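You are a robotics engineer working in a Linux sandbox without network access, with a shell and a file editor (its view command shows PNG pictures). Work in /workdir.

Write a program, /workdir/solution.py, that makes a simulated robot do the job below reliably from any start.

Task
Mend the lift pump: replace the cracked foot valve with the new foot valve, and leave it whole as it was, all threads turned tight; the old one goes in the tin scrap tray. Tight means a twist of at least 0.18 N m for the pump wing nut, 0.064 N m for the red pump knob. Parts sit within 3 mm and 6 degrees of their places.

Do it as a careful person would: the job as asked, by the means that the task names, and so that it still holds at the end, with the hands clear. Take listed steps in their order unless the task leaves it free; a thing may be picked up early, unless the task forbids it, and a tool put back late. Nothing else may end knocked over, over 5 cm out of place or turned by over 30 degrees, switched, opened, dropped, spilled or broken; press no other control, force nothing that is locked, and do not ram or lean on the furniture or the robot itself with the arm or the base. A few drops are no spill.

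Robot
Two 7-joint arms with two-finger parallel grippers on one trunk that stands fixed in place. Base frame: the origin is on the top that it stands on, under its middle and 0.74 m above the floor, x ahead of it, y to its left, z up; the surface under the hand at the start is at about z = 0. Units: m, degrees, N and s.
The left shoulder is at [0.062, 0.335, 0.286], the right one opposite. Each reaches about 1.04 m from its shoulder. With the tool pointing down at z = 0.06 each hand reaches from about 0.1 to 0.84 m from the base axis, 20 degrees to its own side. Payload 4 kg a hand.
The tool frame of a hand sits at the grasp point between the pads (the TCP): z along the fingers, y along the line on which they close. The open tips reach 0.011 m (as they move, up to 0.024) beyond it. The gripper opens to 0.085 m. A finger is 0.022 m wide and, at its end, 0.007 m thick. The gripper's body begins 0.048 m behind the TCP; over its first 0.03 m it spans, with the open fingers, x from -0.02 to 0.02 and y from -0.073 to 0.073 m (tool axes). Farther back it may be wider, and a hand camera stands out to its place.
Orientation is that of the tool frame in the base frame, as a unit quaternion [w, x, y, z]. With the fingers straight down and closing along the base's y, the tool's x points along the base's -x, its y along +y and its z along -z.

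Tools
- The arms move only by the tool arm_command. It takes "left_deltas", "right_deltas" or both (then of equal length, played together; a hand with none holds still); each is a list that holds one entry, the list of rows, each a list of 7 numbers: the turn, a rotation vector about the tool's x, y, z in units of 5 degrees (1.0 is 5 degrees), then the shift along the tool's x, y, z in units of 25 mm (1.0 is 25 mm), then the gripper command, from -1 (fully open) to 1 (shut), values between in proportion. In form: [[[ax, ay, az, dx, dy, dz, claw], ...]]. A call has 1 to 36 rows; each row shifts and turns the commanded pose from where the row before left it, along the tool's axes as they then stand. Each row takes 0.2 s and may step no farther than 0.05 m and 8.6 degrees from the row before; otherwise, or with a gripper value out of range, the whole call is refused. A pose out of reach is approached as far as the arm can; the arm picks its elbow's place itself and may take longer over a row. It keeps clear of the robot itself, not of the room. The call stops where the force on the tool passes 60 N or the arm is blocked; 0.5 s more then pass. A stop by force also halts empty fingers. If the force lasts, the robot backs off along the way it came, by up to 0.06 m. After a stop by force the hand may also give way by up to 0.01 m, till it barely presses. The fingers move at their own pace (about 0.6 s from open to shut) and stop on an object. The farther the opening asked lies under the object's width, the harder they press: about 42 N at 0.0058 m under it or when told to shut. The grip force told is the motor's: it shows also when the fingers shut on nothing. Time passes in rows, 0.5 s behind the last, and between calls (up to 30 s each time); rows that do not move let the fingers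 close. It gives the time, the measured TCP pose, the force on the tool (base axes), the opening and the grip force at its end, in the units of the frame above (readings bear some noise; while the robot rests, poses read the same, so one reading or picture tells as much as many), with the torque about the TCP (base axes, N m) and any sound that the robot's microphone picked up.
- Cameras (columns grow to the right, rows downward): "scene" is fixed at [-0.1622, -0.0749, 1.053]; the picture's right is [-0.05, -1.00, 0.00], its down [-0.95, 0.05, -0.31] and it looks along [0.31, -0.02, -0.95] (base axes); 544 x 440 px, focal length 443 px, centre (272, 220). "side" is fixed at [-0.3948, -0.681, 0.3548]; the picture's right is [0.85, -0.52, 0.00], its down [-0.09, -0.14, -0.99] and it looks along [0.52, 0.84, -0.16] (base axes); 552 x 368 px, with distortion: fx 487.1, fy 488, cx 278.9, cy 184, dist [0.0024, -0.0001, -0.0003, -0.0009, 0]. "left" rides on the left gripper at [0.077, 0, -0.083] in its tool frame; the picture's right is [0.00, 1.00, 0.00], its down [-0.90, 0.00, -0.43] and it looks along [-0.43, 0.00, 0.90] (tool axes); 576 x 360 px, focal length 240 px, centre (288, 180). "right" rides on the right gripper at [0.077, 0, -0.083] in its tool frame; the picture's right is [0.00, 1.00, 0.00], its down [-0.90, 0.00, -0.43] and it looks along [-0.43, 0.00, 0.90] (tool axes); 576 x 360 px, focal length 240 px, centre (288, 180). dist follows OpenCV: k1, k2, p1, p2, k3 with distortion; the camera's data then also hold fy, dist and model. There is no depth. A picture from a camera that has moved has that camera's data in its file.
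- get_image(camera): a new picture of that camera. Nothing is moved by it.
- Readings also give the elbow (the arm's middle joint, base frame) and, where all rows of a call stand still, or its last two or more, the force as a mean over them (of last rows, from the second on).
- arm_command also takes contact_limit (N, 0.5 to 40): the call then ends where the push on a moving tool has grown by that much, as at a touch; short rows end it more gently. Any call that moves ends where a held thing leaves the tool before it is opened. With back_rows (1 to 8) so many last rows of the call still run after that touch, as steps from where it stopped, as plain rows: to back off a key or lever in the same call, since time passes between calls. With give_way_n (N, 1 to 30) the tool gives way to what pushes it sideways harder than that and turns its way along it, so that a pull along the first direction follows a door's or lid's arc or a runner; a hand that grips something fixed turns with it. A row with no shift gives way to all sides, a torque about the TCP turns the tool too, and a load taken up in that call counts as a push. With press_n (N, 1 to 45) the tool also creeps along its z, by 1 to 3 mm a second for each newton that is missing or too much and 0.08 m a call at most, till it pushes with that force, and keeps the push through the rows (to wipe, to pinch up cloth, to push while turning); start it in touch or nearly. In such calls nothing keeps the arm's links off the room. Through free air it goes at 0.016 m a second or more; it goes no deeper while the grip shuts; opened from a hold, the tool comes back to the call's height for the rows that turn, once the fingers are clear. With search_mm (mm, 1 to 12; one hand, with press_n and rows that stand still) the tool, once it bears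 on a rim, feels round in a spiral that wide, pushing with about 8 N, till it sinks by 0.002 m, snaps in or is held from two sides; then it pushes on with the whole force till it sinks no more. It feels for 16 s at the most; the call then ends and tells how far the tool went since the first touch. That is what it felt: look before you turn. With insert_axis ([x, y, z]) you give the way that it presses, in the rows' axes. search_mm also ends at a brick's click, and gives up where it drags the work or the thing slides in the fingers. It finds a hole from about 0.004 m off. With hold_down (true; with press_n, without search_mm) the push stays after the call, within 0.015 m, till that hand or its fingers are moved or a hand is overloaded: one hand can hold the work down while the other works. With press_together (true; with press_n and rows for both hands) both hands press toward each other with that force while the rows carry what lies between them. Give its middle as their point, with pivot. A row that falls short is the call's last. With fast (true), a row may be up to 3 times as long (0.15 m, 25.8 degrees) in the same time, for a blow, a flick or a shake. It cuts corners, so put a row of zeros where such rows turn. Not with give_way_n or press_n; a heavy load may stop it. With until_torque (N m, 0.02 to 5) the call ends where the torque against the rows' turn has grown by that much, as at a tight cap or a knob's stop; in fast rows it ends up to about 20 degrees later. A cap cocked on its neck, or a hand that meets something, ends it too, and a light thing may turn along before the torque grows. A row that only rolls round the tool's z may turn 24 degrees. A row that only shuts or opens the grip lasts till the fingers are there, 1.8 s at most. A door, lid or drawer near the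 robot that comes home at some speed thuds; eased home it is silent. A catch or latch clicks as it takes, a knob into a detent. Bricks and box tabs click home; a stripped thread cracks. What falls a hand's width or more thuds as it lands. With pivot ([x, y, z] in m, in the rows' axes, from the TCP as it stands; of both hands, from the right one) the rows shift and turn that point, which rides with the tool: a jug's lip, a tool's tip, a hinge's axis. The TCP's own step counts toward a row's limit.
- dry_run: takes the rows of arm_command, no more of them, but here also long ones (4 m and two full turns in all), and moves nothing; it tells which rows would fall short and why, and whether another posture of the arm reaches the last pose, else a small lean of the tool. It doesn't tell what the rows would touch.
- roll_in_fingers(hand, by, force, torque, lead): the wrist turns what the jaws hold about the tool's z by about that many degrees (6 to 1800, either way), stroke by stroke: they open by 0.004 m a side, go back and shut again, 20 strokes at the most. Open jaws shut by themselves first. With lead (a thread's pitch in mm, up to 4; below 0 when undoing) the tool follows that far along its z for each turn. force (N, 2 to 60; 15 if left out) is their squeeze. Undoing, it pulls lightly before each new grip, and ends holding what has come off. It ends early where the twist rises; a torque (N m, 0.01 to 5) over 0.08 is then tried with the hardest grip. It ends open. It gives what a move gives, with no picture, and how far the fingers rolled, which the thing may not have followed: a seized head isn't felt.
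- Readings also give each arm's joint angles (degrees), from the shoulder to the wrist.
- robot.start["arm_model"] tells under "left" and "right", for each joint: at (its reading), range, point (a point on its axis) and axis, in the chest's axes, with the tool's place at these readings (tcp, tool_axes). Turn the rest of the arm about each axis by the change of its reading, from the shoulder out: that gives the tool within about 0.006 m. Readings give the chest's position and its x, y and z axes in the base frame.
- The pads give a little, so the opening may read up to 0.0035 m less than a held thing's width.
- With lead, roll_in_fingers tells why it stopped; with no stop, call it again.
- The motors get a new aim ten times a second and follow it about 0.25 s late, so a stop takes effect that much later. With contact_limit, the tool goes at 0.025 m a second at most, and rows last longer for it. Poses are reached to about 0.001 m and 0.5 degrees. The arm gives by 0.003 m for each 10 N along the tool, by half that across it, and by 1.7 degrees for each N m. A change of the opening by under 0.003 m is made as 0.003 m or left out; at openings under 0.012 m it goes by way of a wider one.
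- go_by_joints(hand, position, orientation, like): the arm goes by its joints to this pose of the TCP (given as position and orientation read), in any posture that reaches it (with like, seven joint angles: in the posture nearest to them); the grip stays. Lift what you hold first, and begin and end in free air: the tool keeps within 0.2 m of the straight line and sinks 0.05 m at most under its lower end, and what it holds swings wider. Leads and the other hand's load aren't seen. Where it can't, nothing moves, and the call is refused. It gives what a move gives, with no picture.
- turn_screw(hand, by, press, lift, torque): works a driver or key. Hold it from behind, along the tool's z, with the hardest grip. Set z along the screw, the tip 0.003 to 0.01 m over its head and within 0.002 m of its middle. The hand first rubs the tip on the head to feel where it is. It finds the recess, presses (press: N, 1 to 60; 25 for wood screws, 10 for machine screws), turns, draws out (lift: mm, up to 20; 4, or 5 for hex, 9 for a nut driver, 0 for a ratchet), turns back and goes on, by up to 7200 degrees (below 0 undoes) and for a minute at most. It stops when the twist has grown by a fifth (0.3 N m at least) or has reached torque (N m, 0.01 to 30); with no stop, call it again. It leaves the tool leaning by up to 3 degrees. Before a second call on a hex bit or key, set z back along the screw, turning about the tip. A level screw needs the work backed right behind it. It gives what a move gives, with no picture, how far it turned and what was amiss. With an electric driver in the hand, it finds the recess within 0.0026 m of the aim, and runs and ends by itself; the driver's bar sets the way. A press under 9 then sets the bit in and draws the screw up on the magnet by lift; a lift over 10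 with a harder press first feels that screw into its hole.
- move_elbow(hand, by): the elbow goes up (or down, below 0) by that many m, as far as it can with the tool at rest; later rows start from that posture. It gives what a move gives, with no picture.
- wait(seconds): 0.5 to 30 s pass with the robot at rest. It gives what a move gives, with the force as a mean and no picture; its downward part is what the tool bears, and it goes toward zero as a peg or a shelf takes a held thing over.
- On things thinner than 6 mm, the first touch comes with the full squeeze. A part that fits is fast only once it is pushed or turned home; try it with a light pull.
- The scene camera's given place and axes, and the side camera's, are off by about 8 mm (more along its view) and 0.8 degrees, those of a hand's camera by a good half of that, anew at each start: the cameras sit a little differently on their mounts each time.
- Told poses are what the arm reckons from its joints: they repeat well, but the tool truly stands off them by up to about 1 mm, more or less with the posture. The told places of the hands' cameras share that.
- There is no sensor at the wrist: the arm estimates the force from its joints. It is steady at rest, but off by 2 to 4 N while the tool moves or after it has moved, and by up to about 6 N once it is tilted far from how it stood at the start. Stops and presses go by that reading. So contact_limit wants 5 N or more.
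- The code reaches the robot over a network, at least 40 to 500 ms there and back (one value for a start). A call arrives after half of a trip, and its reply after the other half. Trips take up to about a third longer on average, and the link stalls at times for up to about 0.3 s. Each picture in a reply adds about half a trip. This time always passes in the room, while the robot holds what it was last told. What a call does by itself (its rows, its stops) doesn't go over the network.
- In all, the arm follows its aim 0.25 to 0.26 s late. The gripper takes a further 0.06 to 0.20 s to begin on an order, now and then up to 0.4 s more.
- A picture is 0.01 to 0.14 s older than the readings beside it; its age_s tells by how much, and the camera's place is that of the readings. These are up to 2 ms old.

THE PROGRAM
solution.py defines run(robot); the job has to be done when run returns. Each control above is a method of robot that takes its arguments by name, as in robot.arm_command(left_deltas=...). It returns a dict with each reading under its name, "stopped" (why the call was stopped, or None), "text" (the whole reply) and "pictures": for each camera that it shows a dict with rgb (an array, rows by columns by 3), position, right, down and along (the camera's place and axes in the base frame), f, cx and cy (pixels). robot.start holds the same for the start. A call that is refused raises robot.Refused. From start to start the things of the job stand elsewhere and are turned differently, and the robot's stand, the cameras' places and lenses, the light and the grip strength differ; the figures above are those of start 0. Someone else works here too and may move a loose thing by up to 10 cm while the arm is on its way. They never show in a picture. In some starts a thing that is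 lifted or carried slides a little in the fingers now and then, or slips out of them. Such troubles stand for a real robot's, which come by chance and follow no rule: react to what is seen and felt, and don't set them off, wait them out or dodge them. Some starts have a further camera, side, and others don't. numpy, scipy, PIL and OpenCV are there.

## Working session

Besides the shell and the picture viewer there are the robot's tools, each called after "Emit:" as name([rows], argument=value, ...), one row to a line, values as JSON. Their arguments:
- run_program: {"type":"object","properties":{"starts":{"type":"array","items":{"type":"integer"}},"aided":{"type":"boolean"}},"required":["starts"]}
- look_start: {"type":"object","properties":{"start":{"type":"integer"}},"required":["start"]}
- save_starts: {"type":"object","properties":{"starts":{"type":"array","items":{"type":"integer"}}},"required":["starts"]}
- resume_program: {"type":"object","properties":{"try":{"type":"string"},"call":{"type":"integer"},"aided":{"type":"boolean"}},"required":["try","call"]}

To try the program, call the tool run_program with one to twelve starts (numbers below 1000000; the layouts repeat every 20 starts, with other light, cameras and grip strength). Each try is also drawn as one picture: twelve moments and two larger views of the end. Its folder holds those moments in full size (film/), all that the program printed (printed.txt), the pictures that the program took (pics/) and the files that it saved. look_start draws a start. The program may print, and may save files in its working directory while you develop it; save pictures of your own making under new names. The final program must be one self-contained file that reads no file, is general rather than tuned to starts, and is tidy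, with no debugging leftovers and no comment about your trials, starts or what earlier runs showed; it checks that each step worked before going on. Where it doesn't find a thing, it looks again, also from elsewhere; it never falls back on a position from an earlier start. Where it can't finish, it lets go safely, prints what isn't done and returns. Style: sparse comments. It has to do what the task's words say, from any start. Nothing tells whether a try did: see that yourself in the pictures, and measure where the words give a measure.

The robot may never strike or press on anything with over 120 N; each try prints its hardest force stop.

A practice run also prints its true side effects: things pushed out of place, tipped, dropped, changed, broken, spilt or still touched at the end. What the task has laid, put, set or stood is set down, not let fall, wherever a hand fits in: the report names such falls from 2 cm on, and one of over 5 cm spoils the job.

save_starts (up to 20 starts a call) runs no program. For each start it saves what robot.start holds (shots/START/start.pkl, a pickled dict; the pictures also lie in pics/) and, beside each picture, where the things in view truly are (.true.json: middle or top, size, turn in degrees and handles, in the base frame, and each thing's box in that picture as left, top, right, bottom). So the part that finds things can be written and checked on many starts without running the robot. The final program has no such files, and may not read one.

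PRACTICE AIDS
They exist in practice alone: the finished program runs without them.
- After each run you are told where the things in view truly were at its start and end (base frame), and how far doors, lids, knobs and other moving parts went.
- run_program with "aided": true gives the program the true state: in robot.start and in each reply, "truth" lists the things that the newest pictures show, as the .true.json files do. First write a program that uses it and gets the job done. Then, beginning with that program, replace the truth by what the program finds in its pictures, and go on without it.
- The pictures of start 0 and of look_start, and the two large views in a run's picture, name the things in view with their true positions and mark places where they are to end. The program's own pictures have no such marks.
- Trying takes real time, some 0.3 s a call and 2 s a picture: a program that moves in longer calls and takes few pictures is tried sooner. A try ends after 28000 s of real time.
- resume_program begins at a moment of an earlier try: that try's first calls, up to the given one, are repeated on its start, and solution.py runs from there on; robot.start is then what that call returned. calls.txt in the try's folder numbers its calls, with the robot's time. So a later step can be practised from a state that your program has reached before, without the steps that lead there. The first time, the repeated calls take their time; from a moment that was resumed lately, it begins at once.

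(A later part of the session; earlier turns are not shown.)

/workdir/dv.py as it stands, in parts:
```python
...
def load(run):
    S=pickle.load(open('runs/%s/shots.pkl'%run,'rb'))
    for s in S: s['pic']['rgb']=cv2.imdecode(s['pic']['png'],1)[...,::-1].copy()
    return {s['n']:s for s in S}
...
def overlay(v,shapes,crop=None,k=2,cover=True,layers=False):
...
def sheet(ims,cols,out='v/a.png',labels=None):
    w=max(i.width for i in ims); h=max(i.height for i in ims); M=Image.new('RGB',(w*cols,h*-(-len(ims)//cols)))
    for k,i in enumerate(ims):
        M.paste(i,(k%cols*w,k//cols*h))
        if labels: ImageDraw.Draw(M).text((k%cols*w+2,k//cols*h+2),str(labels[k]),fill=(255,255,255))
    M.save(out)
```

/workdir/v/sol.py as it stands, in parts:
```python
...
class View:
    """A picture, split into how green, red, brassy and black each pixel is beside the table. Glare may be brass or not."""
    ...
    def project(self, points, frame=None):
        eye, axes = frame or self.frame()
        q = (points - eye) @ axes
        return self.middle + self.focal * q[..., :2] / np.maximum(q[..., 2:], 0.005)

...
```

Emit:
run_program(starts=[220,221,222,223,224,225,226,227,228,229], aided=false)

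```text
start 220: the program ran to its end; ended at 489 s after 274 calls; force stops 0; side effects: none; picture: runs/040_start220/film.png
truly, at the start (base frame, m): new foot valve middle [0.031, -0.11, 0.011], turned -149.0 degrees; pump barrel middle [0.19, -0.045, 0.075], turned -90.0 degrees; pump plunger middle [0.21, -0.045, 0.119], turned -90.0 degrees; white rod guide middle [0.21, -0.045, 0.123], turned -90.0 degrees; pump cover middle [0.21, -0.045, 0.142], turned -90.0 degrees; pump wing nut middle [0.21, 0.011, 0.153], turned -90.0 degrees; pump wing nut middle [0.21, -0.101, 0.153], turned -90.0 degrees; red pump knob middle [0.21, -0.045, 0.195], turned -90.0 degrees; tin scrap tray top [0.3, 0.136, 0.004], turned -111.0 degrees; leaflet middle [0.575, 0.014, 0.133], turned -99.0 degrees; tin scrap tray middle [0.3, 0.136, 0.012], turned -111.0 degrees
truly, at the end (base frame, m): new foot valve middle [0.21, -0.046, 0.041], turned -103.0 degrees; pump barrel middle [0.19, -0.045, 0.075], turned -89.0 degrees; pump plunger middle [0.211, -0.045, 0.119], turned -90.0 degrees; white rod guide middle [0.21, -0.045, 0.123], turned -90.0 degrees; pump cover middle [0.21, -0.045, 0.142], turned -90.0 degrees; pump wing nut middle [0.21, 0.011, 0.153], turned -63.0 degrees; pump wing nut middle [0.21, -0.101, 0.153], turned -78.0 degrees; red pump knob middle [0.211, -0.045, 0.195], turned -90.0 degrees; cracked foot valve middle [0.304, 0.141, 0.015], turned -46.0 degrees; tin scrap tray top [0.3, 0.136, 0.004], turned -111.0 degrees; tin scrap tray middle [0.3, 0.136, 0.012], turned -111.0 degrees
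The pump is mended.

start 221: the program ran to its end; ended at 541 s after 302 calls; force stops 0; side effects: none; picture: runs/040_start221/film.png
truly, at the start (base frame, m): new foot valve middle [0.295, -0.184, 0.011], turned 110.0 degrees; pump barrel middle [0.19, 0.055, 0.075], turned -90.0 degrees; pump plunger middle [0.21, 0.055, 0.119], turned -90.0 degrees; white rod guide middle [0.21, 0.055, 0.123], turned -90.0 degrees; pump cover middle [0.21, 0.055, 0.142], turned -90.0 degrees; pump wing nut middle [0.21, 0.111, 0.153], turned -90.0 degrees; pump wing nut middle [0.21, -0.001, 0.153], turned -90.0 degrees; red pump knob middle [0.21, 0.055, 0.195], turned -90.0 degrees; tin scrap tray top [0.182, 0.245, 0.004], turned -101.0 degrees; leaflet middle [0.532, 0.06, 0.133], turned -105.0 degrees
truly, at the end (base frame, m): new foot valve middle [0.209, 0.055, 0.041], turned 150.0 degrees; pump barrel middle [0.191, 0.056, 0.075], turned -91.0 degrees; pump plunger middle [0.211, 0.056, 0.119], turned -90.0 degrees; white rod guide middle [0.211, 0.056, 0.123], turned -90.0 degrees; pump cover middle [0.211, 0.055, 0.142], turned -90.0 degrees; pump wing nut middle [0.21, 0.111, 0.153], turned -87.0 degrees; pump wing nut middle [0.21, -0.001, 0.153], turned -55.0 degrees; red pump knob middle [0.211, 0.056, 0.195], turned -90.0 degrees; cracked foot valve middle [0.186, 0.251, 0.015], turned -170.0 degrees; tin scrap tray top [0.182, 0.245, 0.004], turned -101.0 degrees
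Trying again: the cracked valve slipped out
The pump is mended.

start 222: the program ran to its end; ended at 550 s after 309 calls; force stops 0; side effects: none; picture: runs/040_start222/film.png
truly, at the start (base frame, m): new foot valve middle [0.287, -0.381, 0.011], turned 31.0 degrees; pump barrel middle [0.19, 0.005, 0.075], turned -90.0 degrees; pump cover middle [0.21, 0.005, 0.142], turned -90.0 degrees; pump wing nut middle [0.21, 0.061, 0.153], turned -90.0 degrees; pump wing nut middle [0.21, -0.051, 0.153], turned -90.0 degrees; red pump knob middle [0.21, 0.005, 0.195], turned -90.0 degrees; tin scrap tray top [0.115, 0.208, 0.004], turned -97.0 degrees; leaflet middle [0.529, -0.124, 0.133], turned -94.0 degrees
truly, at the end (base frame, m): new foot valve middle [0.21, 0.006, 0.041], turned 106.0 degrees; pump barrel middle [0.191, 0.005, 0.075], turned -90.0 degrees; pump plunger middle [0.211, 0.005, 0.119], turned -90.0 degrees; white rod guide middle [0.211, 0.005, 0.123], turned -90.0 degrees; pump cover middle [0.211, 0.005, 0.142], turned -90.0 degrees; pump wing nut middle [0.21, 0.061, 0.153], turned -64.0 degrees; pump wing nut middle [0.21, -0.051, 0.153], turned 107.0 degrees; red pump knob middle [0.211, 0.005, 0.195], turned -90.0 degrees; cracked foot valve middle [0.117, 0.207, 0.015], turned 120.0 degrees; tin scrap tray top [0.115, 0.208, 0.004], turned -97.0 degrees; leaflet middle [0.529, -0.124, 0.133], turned -94.0 degrees
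Trying again: the fingers missed the first wing nut
The pump is mended.

start 223: the program ran to its end; ended at 632 s after 368 calls; force stops 0; side effects: none; picture: runs/040_start223/film.png
truly, at the start (base frame, m): new foot valve middle [0.241, 0.221, 0.011], turned 2.0 degrees; pump barrel middle [0.455, 0.11, 0.075], turned -180.0 degrees; pump plunger middle [0.455, 0.09, 0.119], turned 180.0 degrees; white rod guide middle [0.455, 0.09, 0.123], turned 180.0 degrees; pump cover middle [0.455, 0.09, 0.142], turned -180.0 degrees; pump wing nut middle [0.511, 0.09, 0.153], turned -180.0 degrees; pump wing nut middle [0.399, 0.09, 0.153], turned -180.0 degrees; red pump knob middle [0.455, 0.09, 0.195], turned 180.0 degrees; tin scrap tray top [0.675, 0.172, 0.004], turned -170.0 degrees; leaflet middle [0.524, -0.305, 0.133], turned -174.0 degrees
truly, at the end (base frame, m): new foot valve middle [0.455, 0.09, 0.041], turned 1.0 degrees; pump barrel middle [0.454, 0.109, 0.075], turned -178.0 degrees; pump plunger middle [0.455, 0.09, 0.119], turned -179.0 degrees; white rod guide middle [0.455, 0.089, 0.123], turned -180.0 degrees; pump cover middle [0.456, 0.09, 0.142], turned 179.0 degrees; pump wing nut middle [0.511, 0.09, 0.153], turned -173.0 degrees; pump wing nut middle [0.399, 0.09, 0.153], turned -162.0 degrees; red pump knob middle [0.455, 0.09, 0.195], turned -179.0 degrees; cracked foot valve middle [0.676, 0.17, 0.015], turned 179.0 degrees; tin scrap tray top [0.675, 0.172, 0.004], turned -170.0 degrees
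Trying again: the plunger slipped out
Trying again: the barrel slipped out
The pump is mended.

start 224: the program ran to its end; ended at 505 s after 309 calls; force stops 0; side effects: none; picture: runs/040_start224/film.png
truly, at the start (base frame, m): new foot valve middle [0.261, -0.146, 0.011], turned 106.0 degrees; pump barrel middle [0.24, 0.105, 0.075], turned -90.0 degrees; pump plunger middle [0.26, 0.105, 0.119], turned -90.0 degrees; pump cover middle [0.26, 0.105, 0.142], turned -90.0 degrees; pump wing nut middle [0.26, 0.161, 0.153], turned -90.0 degrees; pump wing nut middle [0.26, 0.049, 0.153], turned -90.0 degrees; red pump knob middle [0.26, 0.105, 0.195], turned -90.0 degrees; tin scrap tray top [0.222, 0.343, 0.004], turned -75.0 degrees; leaflet middle [0.602, -0.003, 0.133], turned -75.0 degrees; tin scrap tray middle [0.222, 0.343, 0.012], turned -75.0 degrees
truly, at the end (base frame, m): new foot valve middle [0.26, 0.106, 0.041], turned -164.0 degrees; pump barrel middle [0.241, 0.104, 0.075], turned -91.0 degrees; pump plunger middle [0.26, 0.105, 0.119], turned -91.0 degrees; pump cover middle [0.26, 0.105, 0.142], turned -90.0 degrees; pump wing nut middle [0.26, 0.161, 0.153], turned -69.0 degrees; pump wing nut middle [0.26, 0.049, 0.153], turned 110.0 degrees; red pump knob middle [0.26, 0.105, 0.195], turned -91.0 degrees; cracked foot valve middle [0.227, 0.347, 0.015], turned -150.0 degrees; tin scrap tray top [0.222, 0.343, 0.004], turned -75.0 degrees
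Trying again: the first wing nut slipped out
The pump is mended.

start 225: the program ran to its end; ended at 569 s after 334 calls; force stops 0; side effects: none; picture: runs/040_start225/film.png
truly, at the start (base frame, m): new foot valve middle [0.063, -0.11, 0.011], turned -47.0 degrees; pump barrel middle [0.19, 0.005, 0.075], turned -90.0 degrees; pump plunger middle [0.21, 0.005, 0.119], turned -90.0 degrees; white rod guide middle [0.21, 0.005, 0.123], turned -90.0 degrees; pump cover middle [0.21, 0.005, 0.142], turned -90.0 degrees; pump wing nut middle [0.21, 0.061, 0.153], turned -90.0 degrees; pump wing nut middle [0.21, -0.051, 0.153], turned -90.0 degrees; red pump knob middle [0.21, 0.005, 0.195], turned -90.0 degrees; tin scrap tray top [0.16, 0.197, 0.004], turned -58.0 degrees; leaflet middle [0.505, 0.006, 0.133], turned -97.0 degrees; tin scrap tray middle [0.16, 0.197, 0.012], turned -58.0 degrees
truly, at the end (base frame, m): new foot valve middle [0.21, 0.004, 0.041], turned -38.0 degrees; pump barrel middle [0.191, 0.004, 0.075], turned -91.0 degrees; pump plunger middle [0.21, 0.005, 0.119], turned -90.0 degrees; white rod guide middle [0.21, 0.005, 0.123], turned -90.0 degrees; pump cover middle [0.21, 0.005, 0.142], turned -90.0 degrees; pump wing nut middle [0.21, 0.061, 0.153], turned -88.0 degrees; pump wing nut middle [0.21, -0.051, 0.153], turned -79.0 degrees; red pump knob middle [0.21, 0.005, 0.195], turned -90.0 degrees; cracked foot valve middle [0.162, 0.199, 0.015], turned -165.0 degrees; tin scrap tray top [0.16, 0.197, 0.004], turned -58.0 degrees
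The pump is mended.

start 226: the program ran to its end; ended at 702 s after 394 calls; force stops 0; side effects: none; picture: runs/040_start226/film.png
truly, at the start (base frame, m): new foot valve middle [0.073, -0.187, 0.011], turned 27.0 degrees; pump barrel middle [0.19, 0.055, 0.075], turned -90.0 degrees; pump cover middle [0.21, 0.055, 0.142], turned -90.0 degrees; pump wing nut middle [0.21, 0.111, 0.153], turned -90.0 degrees; pump wing nut middle [0.21, -0.001, 0.153], turned -90.0 degrees; red pump knob middle [0.21, 0.055, 0.195], turned -90.0 degrees; tin scrap tray top [0.315, 0.228, 0.004], turned -63.0 degrees; leaflet middle [0.62, -0.005, 0.133], turned -89.0 degrees; tin scrap tray middle [0.315, 0.228, 0.012], turned -63.0 degrees
truly, at the end (base frame, m): new foot valve middle [0.21, 0.055, 0.041], turned -3.0 degrees; pump barrel middle [0.19, 0.053, 0.075], turned -90.0 degrees; pump plunger middle [0.211, 0.054, 0.119], turned -88.0 degrees; white rod guide middle [0.211, 0.054, 0.123], turned -88.0 degrees; pump cover middle [0.211, 0.054, 0.142], turned -90.0 degrees; pump wing nut middle [0.21, 0.111, 0.153], turned -98.0 degrees; pump wing nut middle [0.21, -0.001, 0.153], turned -70.0 degrees; red pump knob middle [0.211, 0.054, 0.195], turned -88.0 degrees; cracked foot valve middle [0.32, 0.23, 0.015], turned -105.0 degrees; tin scrap tray top [0.315, 0.228, 0.004], turned -63.0 degrees
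Trying again: the new valve slipped out
Trying again: the cover does not go home
Trying again: the plunger slipped out
The pump is mended.

start 227: the program ran to its end; ended at 496 s after 293 calls; force stops 0; side effects: none; picture: runs/040_start227/film.png
truly, at the start (base frame, m): new foot valve middle [0.543, 0.237, 0.011], turned -44.0 degrees; pump barrel middle [0.455, 0.11, 0.075], turned -180.0 degrees; pump plunger middle [0.455, 0.09, 0.119], turned -180.0 degrees; white rod guide middle [0.455, 0.09, 0.123], turned -180.0 degrees; pump cover middle [0.455, 0.09, 0.142], turned -180.0 degrees; pump wing nut middle [0.511, 0.09, 0.153], turned -180.0 degrees; pump wing nut middle [0.399, 0.09, 0.153], turned -180.0 degrees; red pump knob middle [0.455, 0.09, 0.195], turned -180.0 degrees; tin scrap tray top [0.634, 0.02, 0.004], turned 171.0 degrees; leaflet middle [0.47, -0.231, 0.133], turned 178.0 degrees; tin scrap tray middle [0.634, 0.02, 0.012], turned 171.0 degrees
truly, at the end (base frame, m): new foot valve middle [0.455, 0.089, 0.041], turned -27.0 degrees; pump barrel middle [0.457, 0.11, 0.075], turned 179.0 degrees; pump plunger middle [0.457, 0.09, 0.119], turned 179.0 degrees; white rod guide middle [0.456, 0.09, 0.123], turned -175.0 degrees; pump cover middle [0.456, 0.089, 0.142], turned -180.0 degrees; pump wing nut middle [0.511, 0.09, 0.153], turned -178.0 degrees; pump wing nut middle [0.399, 0.09, 0.153], turned -172.0 degrees; red pump knob middle [0.457, 0.09, 0.195], turned 179.0 degrees; cracked foot valve middle [0.636, 0.013, 0.015], turned 180.0 degrees; tin scrap tray top [0.634, 0.02, 0.004], turned 171.0 degrees
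The pump is mended.

start 228: the program ran to its end; ended at 704 s after 441 calls; force stops 1, the hardest at 60 N; side effects: none; picture: runs/040_start228/film.png
truly, at the start (base frame, m): new foot valve middle [0.23, -0.228, 0.011], turned -1.0 degrees; pump barrel middle [0.24, 0.155, 0.075], turned -90.0 degrees; pump plunger middle [0.26, 0.155, 0.119], turned -90.0 degrees; pump cover middle [0.26, 0.155, 0.142], turned -90.0 degrees; pump wing nut middle [0.26, 0.211, 0.153], turned -90.0 degrees; pump wing nut middle [0.26, 0.099, 0.153], turned -90.0 degrees; red pump knob middle [0.26, 0.155, 0.195], turned -90.0 degrees; tin scrap tray top [0.271, 0.398, 0.004], turned -69.0 degrees; tin scrap tray middle [0.271, 0.398, 0.012], turned -69.0 degrees; leaflet middle [0.561, 0.188, 0.133], turned -84.0 degrees
truly, at the end (base frame, m): new foot valve middle [0.23, -0.228, 0.011], turned -1.0 degrees; pump barrel middle [0.376, -0.095, 0.045], turned -111.0 degrees; pump plunger middle [0.26, -0.057, 0.067], turned -89.0 degrees; pump cover middle [0.26, -0.057, 0.049], turned -89.0 degrees; pump wing nut middle [0.381, 0.064, 0.011], turned -59.0 degrees; pump wing nut middle [0.381, 0.154, 0.011], turned -59.0 degrees; red pump knob middle [0.26, -0.057, 0.143], turned -89.0 degrees; cracked foot valve middle [0.26, 0.155, 0.041], turned -90.0 degrees; tin scrap tray top [0.271, 0.398, 0.004], turned -69.0 degrees
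Trying again: the fingers missed the cracked valve
Trying again: the cracked valve is never where it seemed
Trying again: the cracked valve is never where it seemed
Trying again: the cracked valve is never where it seemed
Trying again: the fingers missed the cracked valve
Trying again: the way was blocked: stopped in row 12 (right hand): the force on the tool passed its limit at 60 N (the readings are from after the stop); the commanded pose is now the measured one
Trying again: the fingers missed the cracked valve
Trying again: the cracked valve is never where it seemed
Stopped, as it went wrong too often. Not done: put the cracked valve in the tray; put in the new valve; put in the barrel; put on the plunger and cover; tighten the first wing nut; tighten the second wing nut; take the hand away.

start 229: the program ran to its end; ended at 797 s after 424 calls; force stops 0; side effects: none; picture: runs/040_start229/film.png
truly, at the start (base frame, m): new foot valve middle [0.199, -0.187, 0.011], turned 149.0 degrees; pump barrel middle [0.19, 0.005, 0.075], turned -90.0 degrees; pump plunger middle [0.21, 0.005, 0.119], turned -90.0 degrees; white rod guide middle [0.21, 0.005, 0.123], turned -90.0 degrees; pump cover middle [0.21, 0.005, 0.142], turned -90.0 degrees; pump wing nut middle [0.21, 0.061, 0.153], turned -90.0 degrees; pump wing nut middle [0.21, -0.051, 0.153], turned -90.0 degrees; red pump knob middle [0.21, 0.005, 0.195], turned -90.0 degrees; tin scrap tray top [0.209, 0.237, 0.004], turned -102.0 degrees; leaflet middle [0.542, -0.1, 0.133], turned -102.0 degrees
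truly, at the end (base frame, m): new foot valve middle [0.209, 0.004, 0.041], turned 164.0 degrees; pump barrel middle [0.191, 0.005, 0.075], turned -92.0 degrees; pump plunger middle [0.211, 0.005, 0.119], turned -2.0 degrees; white rod guide middle [0.21, 0.004, 0.123], turned -5.0 degrees; pump cover middle [0.211, 0.005, 0.142], turned 90.0 degrees; pump wing nut middle [0.21, 0.061, 0.153], turned -90.0 degrees; pump wing nut middle [0.21, -0.051, 0.153], turned -72.0 degrees; red pump knob middle [0.211, 0.005, 0.195], turned -2.0 degrees; cracked foot valve middle [0.218, 0.237, 0.015], turned -75.0 degrees; tin scrap tray top [0.21, 0.236, 0.004], turned -102.0 degrees; leaflet middle [0.542, -0.1, 0.133], turned -102.0 degrees
Trying again: the barrel slipped out
The pump is mended.
```

View /workdir/runs/040_start228/film.png

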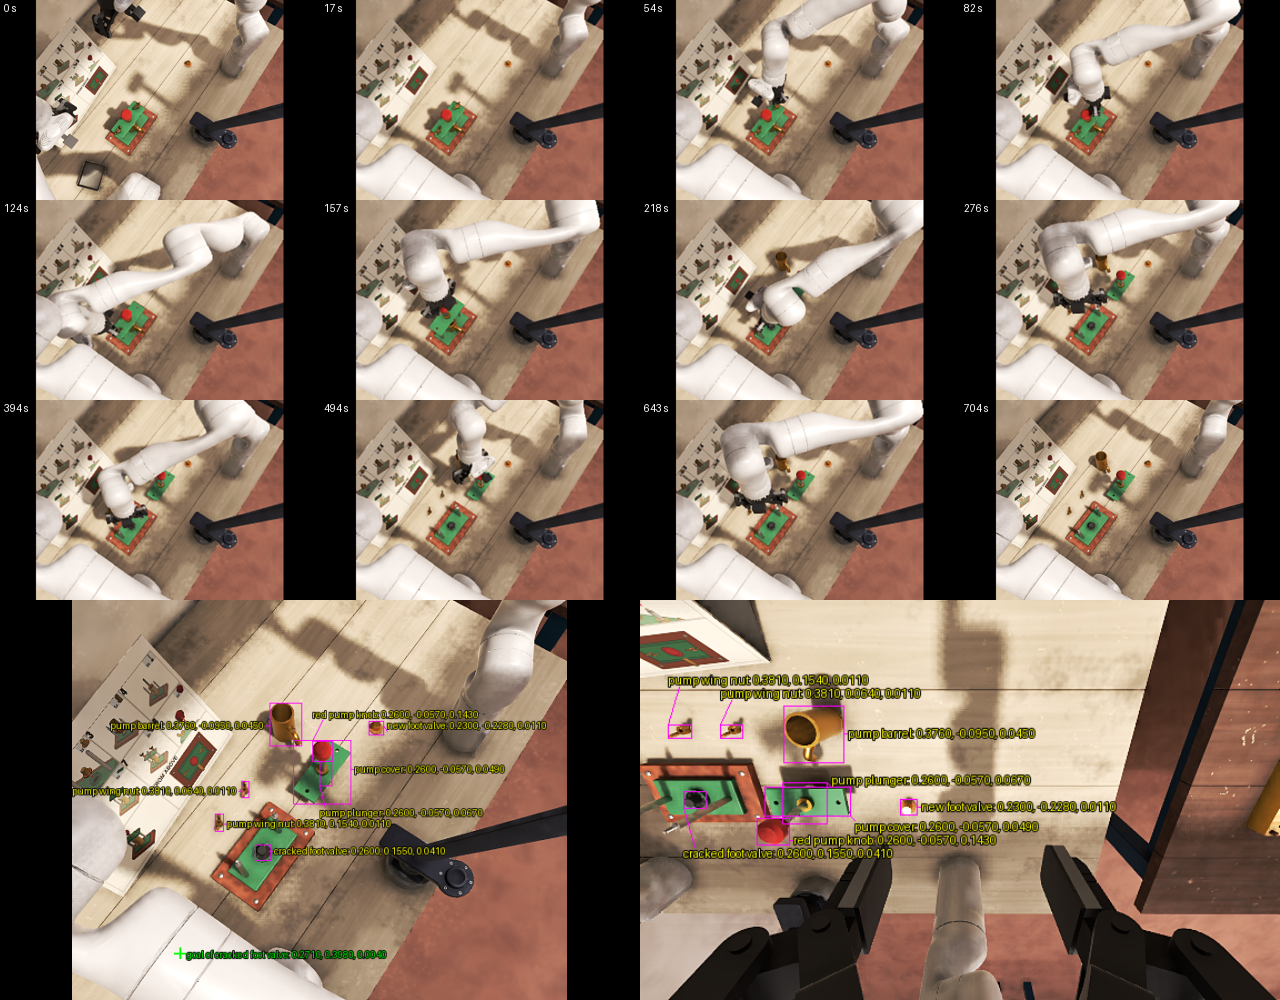

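```bash
cd /workdir; cat lg.sh; ls runs/040_start228 runs/040_start228/pics | head -120; head -c 1500 runs/040_start228/calls.txt
```

```text
#!/bin/bash
# lg.sh RUN [from [to]]
awk -v a=${2:-0} -v b=${3:-99999} '($1+0>=a && $1+0<=b) || $1!~/^[0-9]+$/' runs/$1/log.txt | sed 's/ wing nut//; s/cpu0\.[0-9]//; s/  */ /g; s/stopped in //; s/the force on the tool changed by as much as was asked.*/touch/; s/; the commanded pose.*//; s/ hand)/)/; s/ -> / /' | cut -c1-${W:-170}
runs/040_start228:
calls.txt
film
film.png
pics
printed.txt
solution.py

runs/040_start228/pics:
000_left.json
000_left.png
000_right.json
000_right.png
000_scene.json
000_scene.png
000_side.json
000_side.png
007_scene.json
007_scene.png
015_right.json
015_right.png
018_right.json
018_right.png
022_right.json
022_right.png
026_right.json
026_right.png
030_right.json
030_right.png
034_right.json
034_right.png
048_right.json
048_right.png
059_right.json
059_right.png
065_right.json
065_right.png
079_right.json
079_right.png
090_right.json
090_right.png
095_right.json
095_right.png
099_right.json
099_right.png
108_right.json
108_right.png
114_right.json
114_right.png
117_right.json
117_right.png
126_right.json
126_right.png
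132_right.json
132_right.png
135_right.json
135_right.png
138_right.json
138_right.png
142_right.json
142_right.png
145_right.json
145_right.png
150_right.json
150_right.png
153_right.json
153_right.png
162_right.json
162_right.png
165_right.json
165_right.png
168_right.json
168_right.png
172_right.json
172_right.png
175_right.json
175_right.png
179_right.json
179_right.png
182_right.json
182_right.png
185_right.json
185_right.png
188_right.json
188_right.png
192_right.json
192_right.png
195_right.json
195_right.png
198_right.json
198_right.png
202_right.json
202_right.png
205_right.json
205_right.png
208_right.json
208_right.png
211_right.json
211_right.png
215_right.json
215_right.png
221_right.json
221_right.png
224_right.json
224_right.png
227_right.json
227_right.png
231_right.json
231_right.png
234_right.json
234_right.png
237_right.json
237_right.png
240_right.json
240_right.png
244_right.json
244_right.png
247_right.json
247_right.png
250_right.json
1 0.1 s dry_run
2 5.7 s arm_command
3 5.9 s dry_run
4 11.5 s arm_command
5 11.6 s get_image
6 12.4 s dry_run
7 13.4 s arm_command
8 16.9 s go_by_joints
9 17.0 s dry_run
10 22.3 s arm_command
11 22.5 s get_image
12 22.7 s dry_run
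13 26.1 s arm_command
14 26.2 s get_image
15 26.4 s dry_run
16 29.8 s arm_command
17 29.9 s get_image
18 35.0 s dry_run
19 38.0 s arm_command
20 38.1 s get_image
21 38.5 s dry_run
22 41.2 s arm_command
23 41.5 s get_image
24 44.4 s dry_run
25 47.4 s arm_command
26 47.5 s get_image
27 47.9 s dry_run
28 51.5 s arm_command
29 52.3 s arm_command
30 53.6 s arm_command
31 61.4 s arm_command
32 69.2 s arm_command
33 75.2 s arm_command
34 76.1 s arm_command
35 77.9 s arm_command
36 78.0 s get_image
37 78.9 s arm_command
38 81.5 s arm_command
39 82.9 s arm_command
40 85.7 s arm_command
41 86.5 s arm_command
42 87.5 s arm_command
43 87.7 s dry_run
44 90.7 s arm_command
45 90.8 s get_image
46 91.8 s arm_command
47 94.0 s arm_command
48 95.2 s arm_command
49 96.2 s arm_command
50 96.3 s get_image
51 96.6 s dry_run
52 99.0 s arm_command
53 99.8 s arm_command
54 101.1 s arm_command
55 109.1 s arm_command
56 117.1 s arm_command
57 123.1 s arm_command
58 124.0 s arm_command
59 125.8 s arm_command
60 125.9 s get_image
61 126.8 s arm_command
62 129.4 s arm_command
63 130.7 s arm_command
64 133.3 s arm_command
65 134.1 s arm_command
66 135.1 s arm_command
67 135.3 s dry_run
68 138.5 s arm_command
69 138.6 s get_image
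70 139.6 s arm_command
71 141.8 s arm_command
72 142.
```

```bash
cd /workdir; cat mont.py | head -30; cat dv.py | head -40; awk '$1>=100 && $1<=160' runs/040_start228/calls.txt | tr '\n' ';'
```

```text
import sys
from PIL import Image, ImageDraw
def mont(files,out,cols,scale=1,labels=None):
    ims=[Image.open(f).convert('RGB') if isinstance(f,str) else f for f in files]
    ims=[i.resize((int(i.width*scale),int(i.height*scale)),Image.LANCZOS) for i in ims]
    w=max(i.width for i in ims);h=max(i.height for i in ims)
    rows=(len(ims)+cols-1)//cols
    M=Image.new('RGB',(w*cols,h*rows))
    for k,i in enumerate(ims):
        M.paste(i,((k%cols)*w,(k//cols)*h))
        ImageDraw.Draw(M).text(((k%cols)*w+3,(k//cols)*h+3),str(labels[k]) if labels else str(k),fill=(255,255,0))
    M.save(out)
if __name__=='__main__':
    mont(sys.argv[4:],sys.argv[1],int(sys.argv[2]),float(sys.argv[3]),[f.split('/')[-1] for f in sys.argv[4:]])
"""helpers for dev shots"""
import numpy as np, cv2, pickle, types, sys
from PIL import Image, ImageDraw
from mont import mont
exec(''.join(open('src/%s.py'%n).read() for n in ('a_base','b_parts','c_eyes','d_room','e_job')))
class Rb:
    Refused=Exception
    start={s+k:v for s in('left','right') for k,v in(('_orientation',[1,0,0,0]),('_position',[0,0,0]),('_wrist_force',[0,0,0]),('_finger_gap',0),('_joint angles',[0]*7),('_elbow',[0,0,0]))}; start['stopped']=None
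    def get_image(s,camera): return dict(pictures={camera:s.pic})
def load(run):
    S=pickle.load(open('runs/%s/shots.pkl'%run,'rb'))
    for s in S: s['pic']['rgb']=cv2.imdecode(s['pic']['png'],1)[...,::-1].copy()
    return {s['n']:s for s in S}
def job_at(sh):
    rb=Rb(); job=Job(rb); S=pickle.loads(sh['state'])
    for t,d in zip(job.room.things,S['things']):
        keep=t.shapes; t.__dict__.update(d)
        if not isinstance(t,Plunger): t.shapes=keep
    for a,d in zip(job.arms,S['arms']): a.__dict__.update(d,load=next((t for t in job.room.things if t.name==d['load']),None))
    by={a.side:a for a in job.arms}; job.eyes.mounts.update(S['mounts']); job.worker,job.active=by.get(S['worker']),by.get(S['active'])
    rb.pic=sh['pic']; v=job.eyes.look(by.get(sh['side'])); v.rgb=sh['pic']['rgb']
    return job,v
def overlay(v,shapes,crop=None,k=2,cover=True,layers=False):
    src=v.rgb
    if layers:
        c=v.colours; src=np.clip((c[...,0:1]*(0,200,0)+c[...,1:2]*(220,0,0)+c[...,2:3]*(230,200,0)+c[...,3:4]*(120,120,255)+v.glare[...,None]*(90,90,90)),0,255).astype(np.uint8)
    im=cv2.resize(src,None,fx=k,fy=k,interpolation=cv2.INTER_CUBIC)
    for pts,c in list(shapes)+([(p,5) for p in v.cover] if cover else []):
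        h=cv2.convexHull(np.round(np.clip(v.project(pts)*k-.5,-3e4,3e4)*8).astype(np.int32))
        cv2.polylines(im,[h],True,[(255,255,0),(0,255,255),(0,0,255),(255,0,255),(255,255,255),(255,0,0)][c],1,cv2.LINE_AA,3)
    if crop is not None: x,y,w,h=[int(c*k) for c in crop]; im=im[max(y,0):max(y,0)+h,max(x,0):max(x,0)+w]
    return Image.fromarray(im)
def around(v,thing,r=50):
    c=v.project(thing.p+thing.R@centre_of(thing.points)); return (c[0]-r,c[1]-r,2*r,2*r)
def sheet(ims,cols,out='v/a.png',labels=None):
    w=max(i.width for i in ims); h=max(i.height for i in ims); M=Image.new('RGB',(w*cols,h*-(-len(ims)//cols)))
    for k,i in enumerate(ims):
        M.paste(i,(k%cols*w,k//cols*h))
        if labels: ImageDraw.Draw(M).text((k%cols*w+2,k//cols*h+2),str(labels[k]),fill=(255,255,255))
    M.save(out)
100 180.7 s arm_command;101 180.8 s get_image;102 181.8 s arm_command;103 183.9 s arm_command;104 185.2 s arm_command;105 186.2 s arm_command;106 186.3 s get_image;107 186.9 s dry_run;108 190.7 s arm_command;109 190.8 s get_image;110 191.0 s dry_run;111 193.4 s arm_command;112 193.5 s get_image;113 194.1 s dry_run;114 196.1 s arm_command;115 196.2 s get_image;116 196.5 s dry_run;117 200.3 s arm_command;118 200.4 s get_image;119 200.6 s dry_run;120 204.8 s arm_command;121 206.6 s move_elbow;122 206.7 s get_image;123 209.0 s dry_run;124 212.1 s arm_command;125 212.2 s get_image;126 213.1 s arm_command;127 214.1 s arm_command;128 215.1 s arm_command;129 216.3 s arm_command;130 218.4 s wait;131 218.6 s dry_run;132 221.4 s arm_command;133 221.5 s get_image;134 222.1 s dry_run;135 224.3 s arm_command;136 224.4 s get_image;137 224.6 s dry_run;138 228.6 s arm_command;139 228.8 s get_image;140 229.0 s dry_run;141 232.8 s arm_command;142 232.9 s get_image;143 235.3 s dry_run;144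 242.0 s arm_command;145 242.1 s get_image;146 242.5 s dry_run;147 245.5 s arm_command;148 245.6 s get_image;149 245.8 s dry_run;150 248.8 s arm_command;151 249.0 s get_image;152 249.5 s dry_run;153 251.8 s arm_command;154 251.9 s get_image;155 252.1 s dry_run;156 256.1 s arm_command;157 256.2 s get_image;158 256.4 s dry_run;159 260.2 s arm_command;160 260.3 s get_image;
```

```bash
cd /workdir/runs/040_start228/pics; python3 ../../../mont.py ../../../v/a.png 3 0.85 132_right.png 135_right.png 138_right.png 142_right.png 145_right.png 150_right.png 153_right.png 162_right.png 165_right.png 168_right.png 172_right.png 175_right.png
```

```text
(no output)
```

View /workdir/v/a.png

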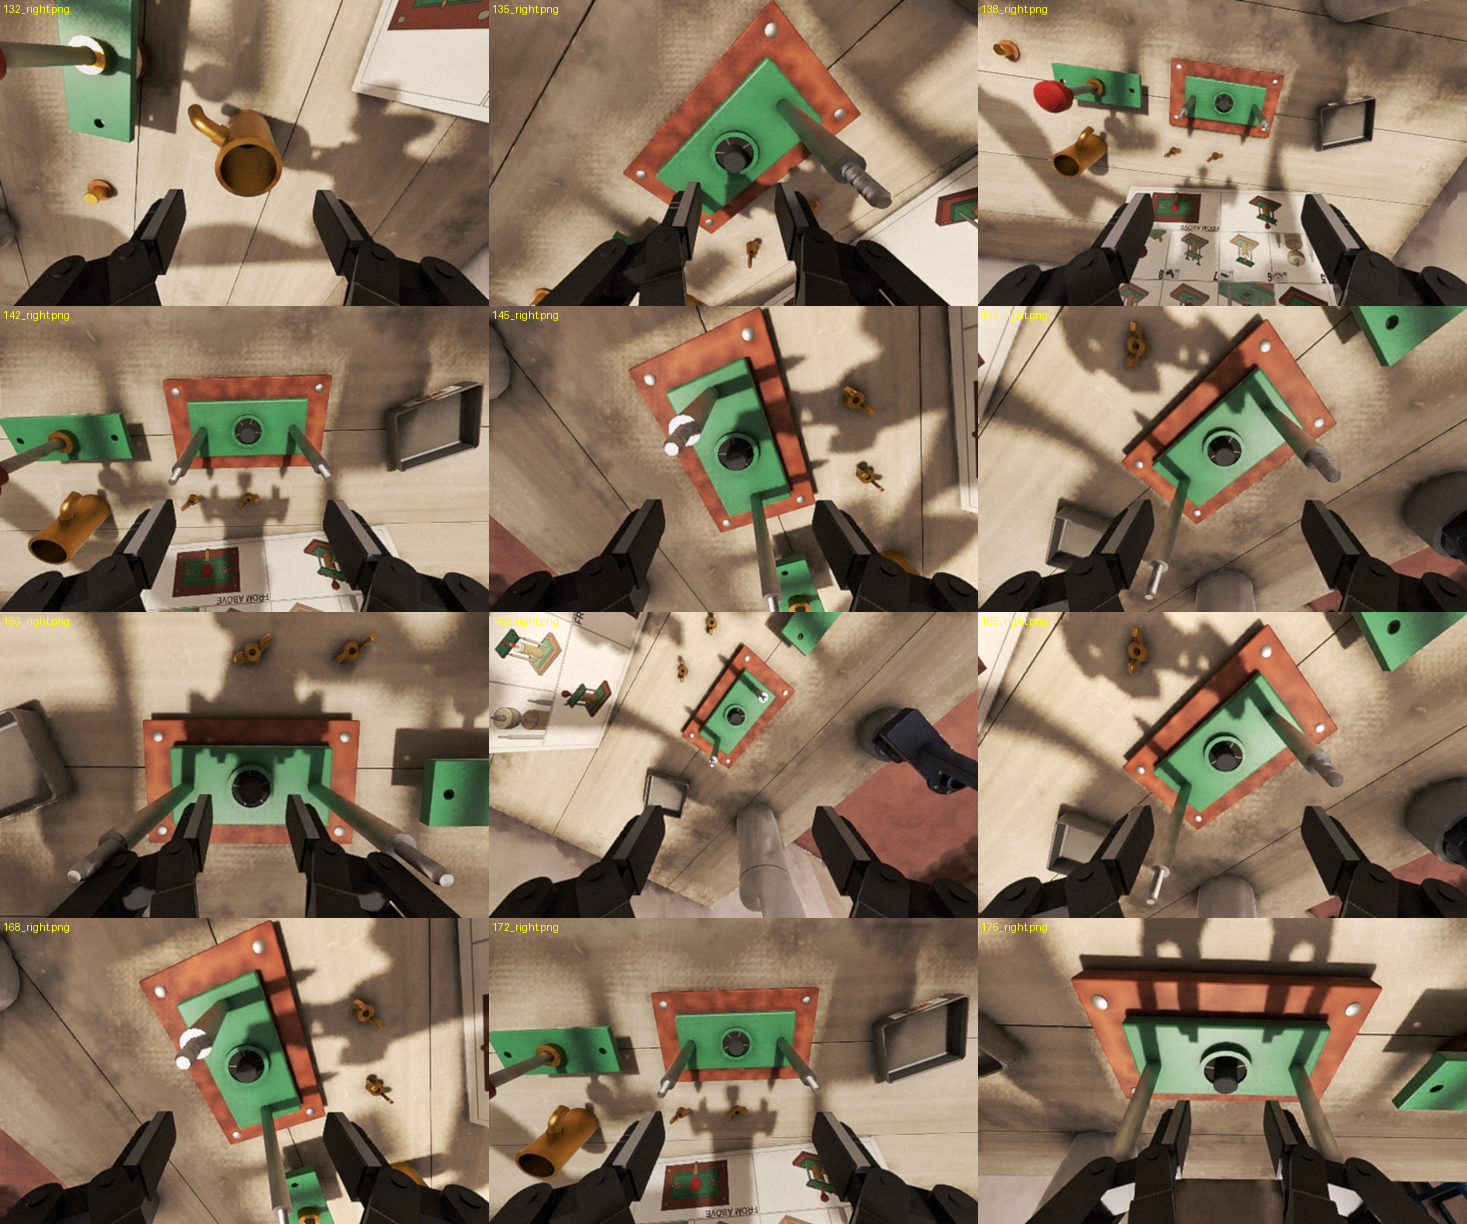

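```bash
cd /workdir; cat runs/040_start228/pics/135_right.json; cat > t20.py <<'E'
from dv import *
import json,glob
def view(f,gap=0.045):
    j=json.load(open(f[:-4]+'.json')); j['rgb']=np.array(Image.open(f).convert('RGB'))
    v=View(j,np.zeros(6),[]); v.rgb=j['rgb']; return v
if __name__=='__main__':
    ims=[]
    for n in (135,138,142,145,150,153,175):
        v=view('runs/040_start228/pics/%d_right.png'%n)
        c=v.project(np.array([.26,.155,.04])); crop=(c[0]-45,c[1]-45,90,90)
        ims.append((overlay(v,[],crop,2.5),overlay(v,[],crop,2.5,layers=True)))
        x,y=c.astype(int); print(n,v.rgb[y,x],v.light[y,x].round(2),v.colours[y,x].round(2))
    sheet([a for a,b in ims]+[b for a,b in ims],7)
E
python3 t20.py
```

```text
{"position": [0.2086, 0.2103, 0.1954], "right": [0.7201, 0.6939, 0.0026], "down": [0.6259, -0.651, 0.4295], "along": [0.2997, -0.3077, -0.903], "f": 240.5, "cx": 288.0, "cy": 180.0, "age_s": 0.097}135 [75 71 64] -0.51 [0. 0. 0. 0.]
138 [70 66 60] -0.7 [0.   0.   0.   0.16]
142 [67 64 58] -0.65 [0. 0. 0. 0.]
145 [22 21 18] -1.35 [0. 0. 0. 1.]
150 [68 64 57] -0.66 [0.   0.   0.   0.04]
153 [24 24 21] -1.28 [0. 0. 0. 1.]
175 [12 14  8] -1.69 [0.3 0.  0.  1. ]
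```

View /workdir/v/a.png

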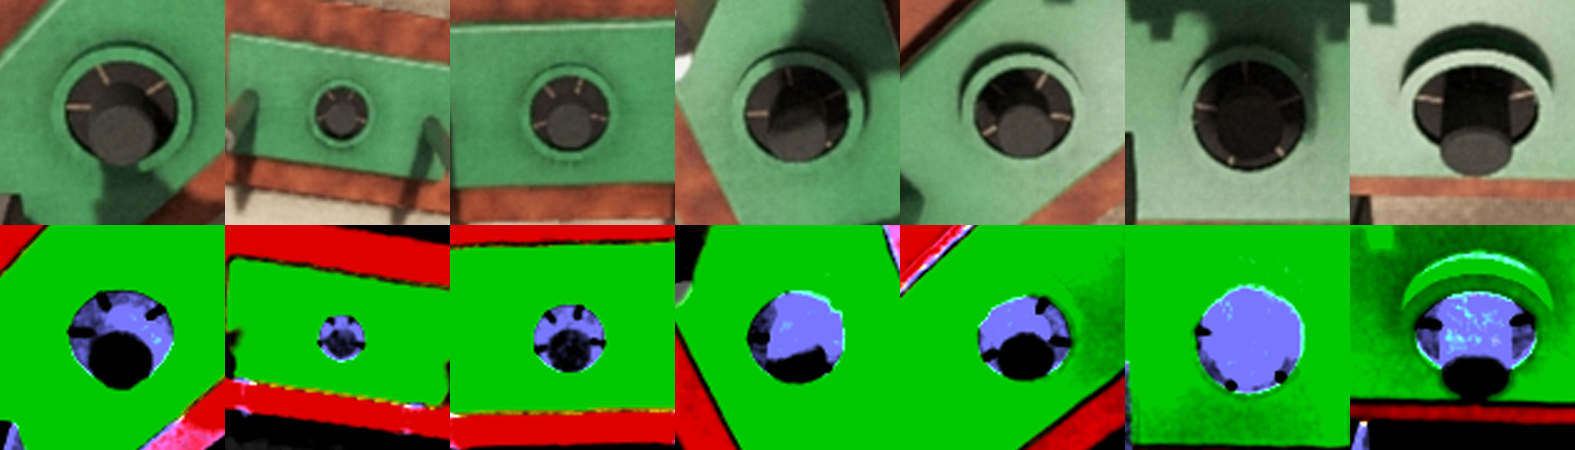

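View /workdir/runs/040_start229/film.png

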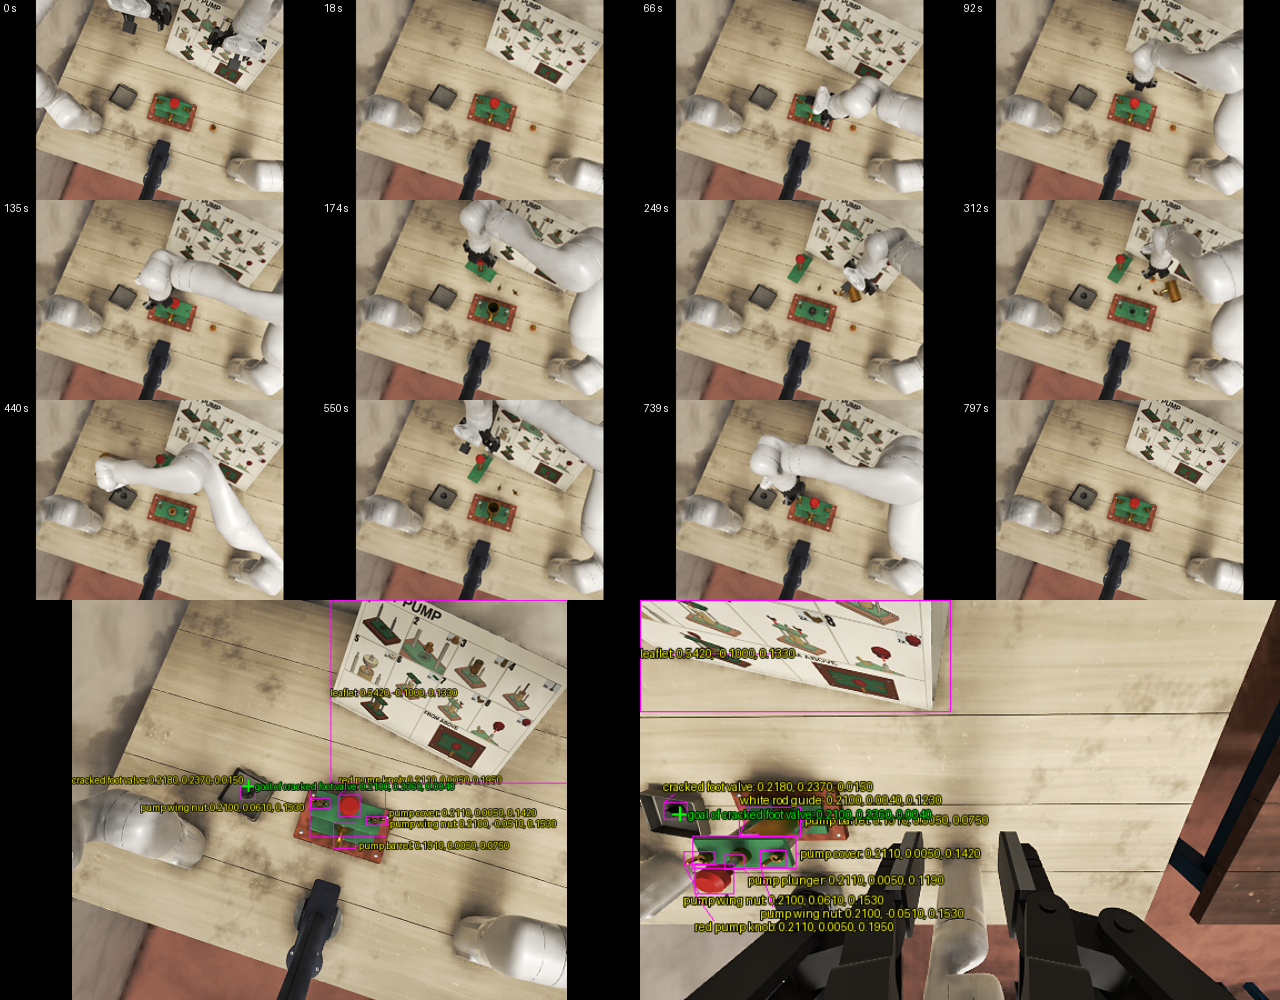

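```bash
cd /workdir; ls runs/*/shots.pkl | tr '\n' ' '; echo; ls runs | wc -l; ls runs/040_start229/pics/*.png | sed 's/.*\///' | tr '\n' ' '; cat runs/040_start229/printed.txt
```

```text
runs/022_start0/shots.pkl runs/022_start15/shots.pkl runs/022_start7/shots.pkl runs/022_start8/shots.pkl runs/023_start0/shots.pkl runs/024_start0/shots.pkl runs/025_start0/shots.pkl runs/026_start0/shots.pkl runs/026_start3/shots.pkl runs/027_start0/shots.pkl runs/028_start0/shots.pkl runs/029_start0/shots.pkl runs/030_start1/shots.pkl runs/030_start10/shots.pkl runs/030_start2/shots.pkl runs/030_start23/shots.pkl runs/030_start4/shots.pkl runs/030_start6/shots.pkl runs/031_start11/shots.pkl runs/031_start12/shots.pkl runs/031_start13/shots.pkl runs/031_start14/shots.pkl runs/031_start16/shots.pkl runs/031_start17/shots.pkl runs/031_start18/shots.pkl runs/031_start19/shots.pkl runs/031_start25/shots.pkl runs/031_start27/shots.pkl runs/031_start28/shots.pkl runs/031_start9/shots.pkl runs/032_start13/shots.pkl runs/032_start14/shots.pkl runs/032_start16/shots.pkl runs/032_start17/shots.pkl runs/032_start18/shots.pkl runs/032_start19/shots.pkl runs/032_start2/shots.pkl runs/032_start28/shots.pkl runs/032_start3/shots.pkl runs/032_start9/shots.pkl runs/033_start19/shots.pkl runs/034_start1/shots.pkl runs/034_start11/shots.pkl runs/034_start12/shots.pkl runs/034_start16/shots.pkl runs/034_start2/shots.pkl runs/034_start3/shots.pkl runs/034_start5/shots.pkl runs/034_start8/shots.pkl runs/035_start11/shots.pkl runs/035_start12/shots.pkl runs/035_start13/shots.pkl runs/035_start2/shots.pkl runs/035_start3/shots.pkl runs/035_start5/shots.pkl runs/035_start7/shots.pkl runs/035_start8/shots.pkl runs/037_start202/shots.pkl runs/037_start203/shots.pkl runs/037_start205/shots.pkl runs/037_start209/shots.pkl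 runs/038_start203/shots.pkl runs/039_start202/shots.pkl runs/039_start203/shots.pkl runs/039_start207/shots.pkl runs/039_start208/shots.pkl runs/039_start210/shots.pkl runs/039_start213/shots.pkl 
120
000_left.png 000_right.png 000_scene.png 000_side.png 007_scene.png 015_right.png 018_right.png 022_right.png 026_right.png 040_right.png 052_right.png 058_right.png 072_right.png 083_right.png 088_right.png 092_right.png 101_right.png 107_right.png 110_right.png 123_right.png 127_right.png 131_right.png 134_right.png 138_right.png 144_right.png 148_right.png 155_right.png 159_right.png 162_right.png 165_right.png 169_right.png 177_right.png 185_right.png 194_right.png 199_right.png 203_right.png 211_right.png 217_right.png 220_right.png 226_right.png 232_right.png 246_left.png 249_left.png 253_left.png 256_left.png 259_left.png 262_left.png 265_left.png 273_right.png 280_right.png 285_right.png 295_right.png 298_right.png 301_right.png 305_right.png 308_right.png 319_right.png 324_right.png 327_right.png 330_right.png 333_right.png 336_right.png 340_right.png 343_right.png 351_right.png 354_right.png 360_right.png 371_right.png 380_right.png 389_right.png 406_right.png 419_right.png 422_right.png 430_right.png 439_right.png 456_right.png 471_right.png Trying again: the barrel slipped out
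The pump is mended.
```

```bash
cd /workdir/runs/040_start229/pics; python3 ../../../mont.py ../../../v/a.png 4 0.66 088_right.png 092_right.png 101_right.png 107_right.png 301_right.png 305_right.png 308_right.png 319_right.png 324_right.png 327_right.png 330_right.png 333_right.png 336_right.png 340_right.png 343_right.png 351_right.png 354_right.png 360_right.png 371_right.png 380_right.png; awk '$1>=262 && $1<=325' ../calls.txt | sed 's/ s / /; s/arm_command/A/; s/dry_run/d/; s/get_image/I/' | tr '\n' ';'
```

```text
262 488.9 d;263 493.0 A;264 493.2 I;265 495.6 d;266 503.0 A;267 503.3 I;268 504.5 A;269 507.3 A;270 509.4 A;271 510.5 A;272 511.7 A;273 512.0 d;274 520.1 A;275 520.4 d;276 521.6 A;277 522.0 I;278 523.3 A;279 526.0 A;280 527.4 A;281 528.6 A;282 528.9 I;283 529.5 d;284 534.5 A;285 534.9 I;286 535.4 d;287 537.9 A;288 538.1 I;289 539.0 d;290 540.8 A;291 541.1 I;292 541.6 d;293 545.6 A;294 545.9 I;295 546.4 d;296 550.5 A;297 550.7 I;298 554.0 d;299 557.6 A;300 557.9 I;301 559.1 A;302 562.0 A;303 564.0 A;304 565.2 A;305 566.4 A;306 566.7 d;307 570.9 A;308 571.2 I;309 572.5 A;310 575.2 A;311 575.5 I;312 576.7 A;313 578.2 A;314 580.5 A;315 581.7 A;316 582.0 I;317 582.5 d;318 586.5 A;319 588.9 A;320 589.9 A;321 590.2 d;322 592.6 A;323 595.0 A;324 596.0 A;325 596.4 d;
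```

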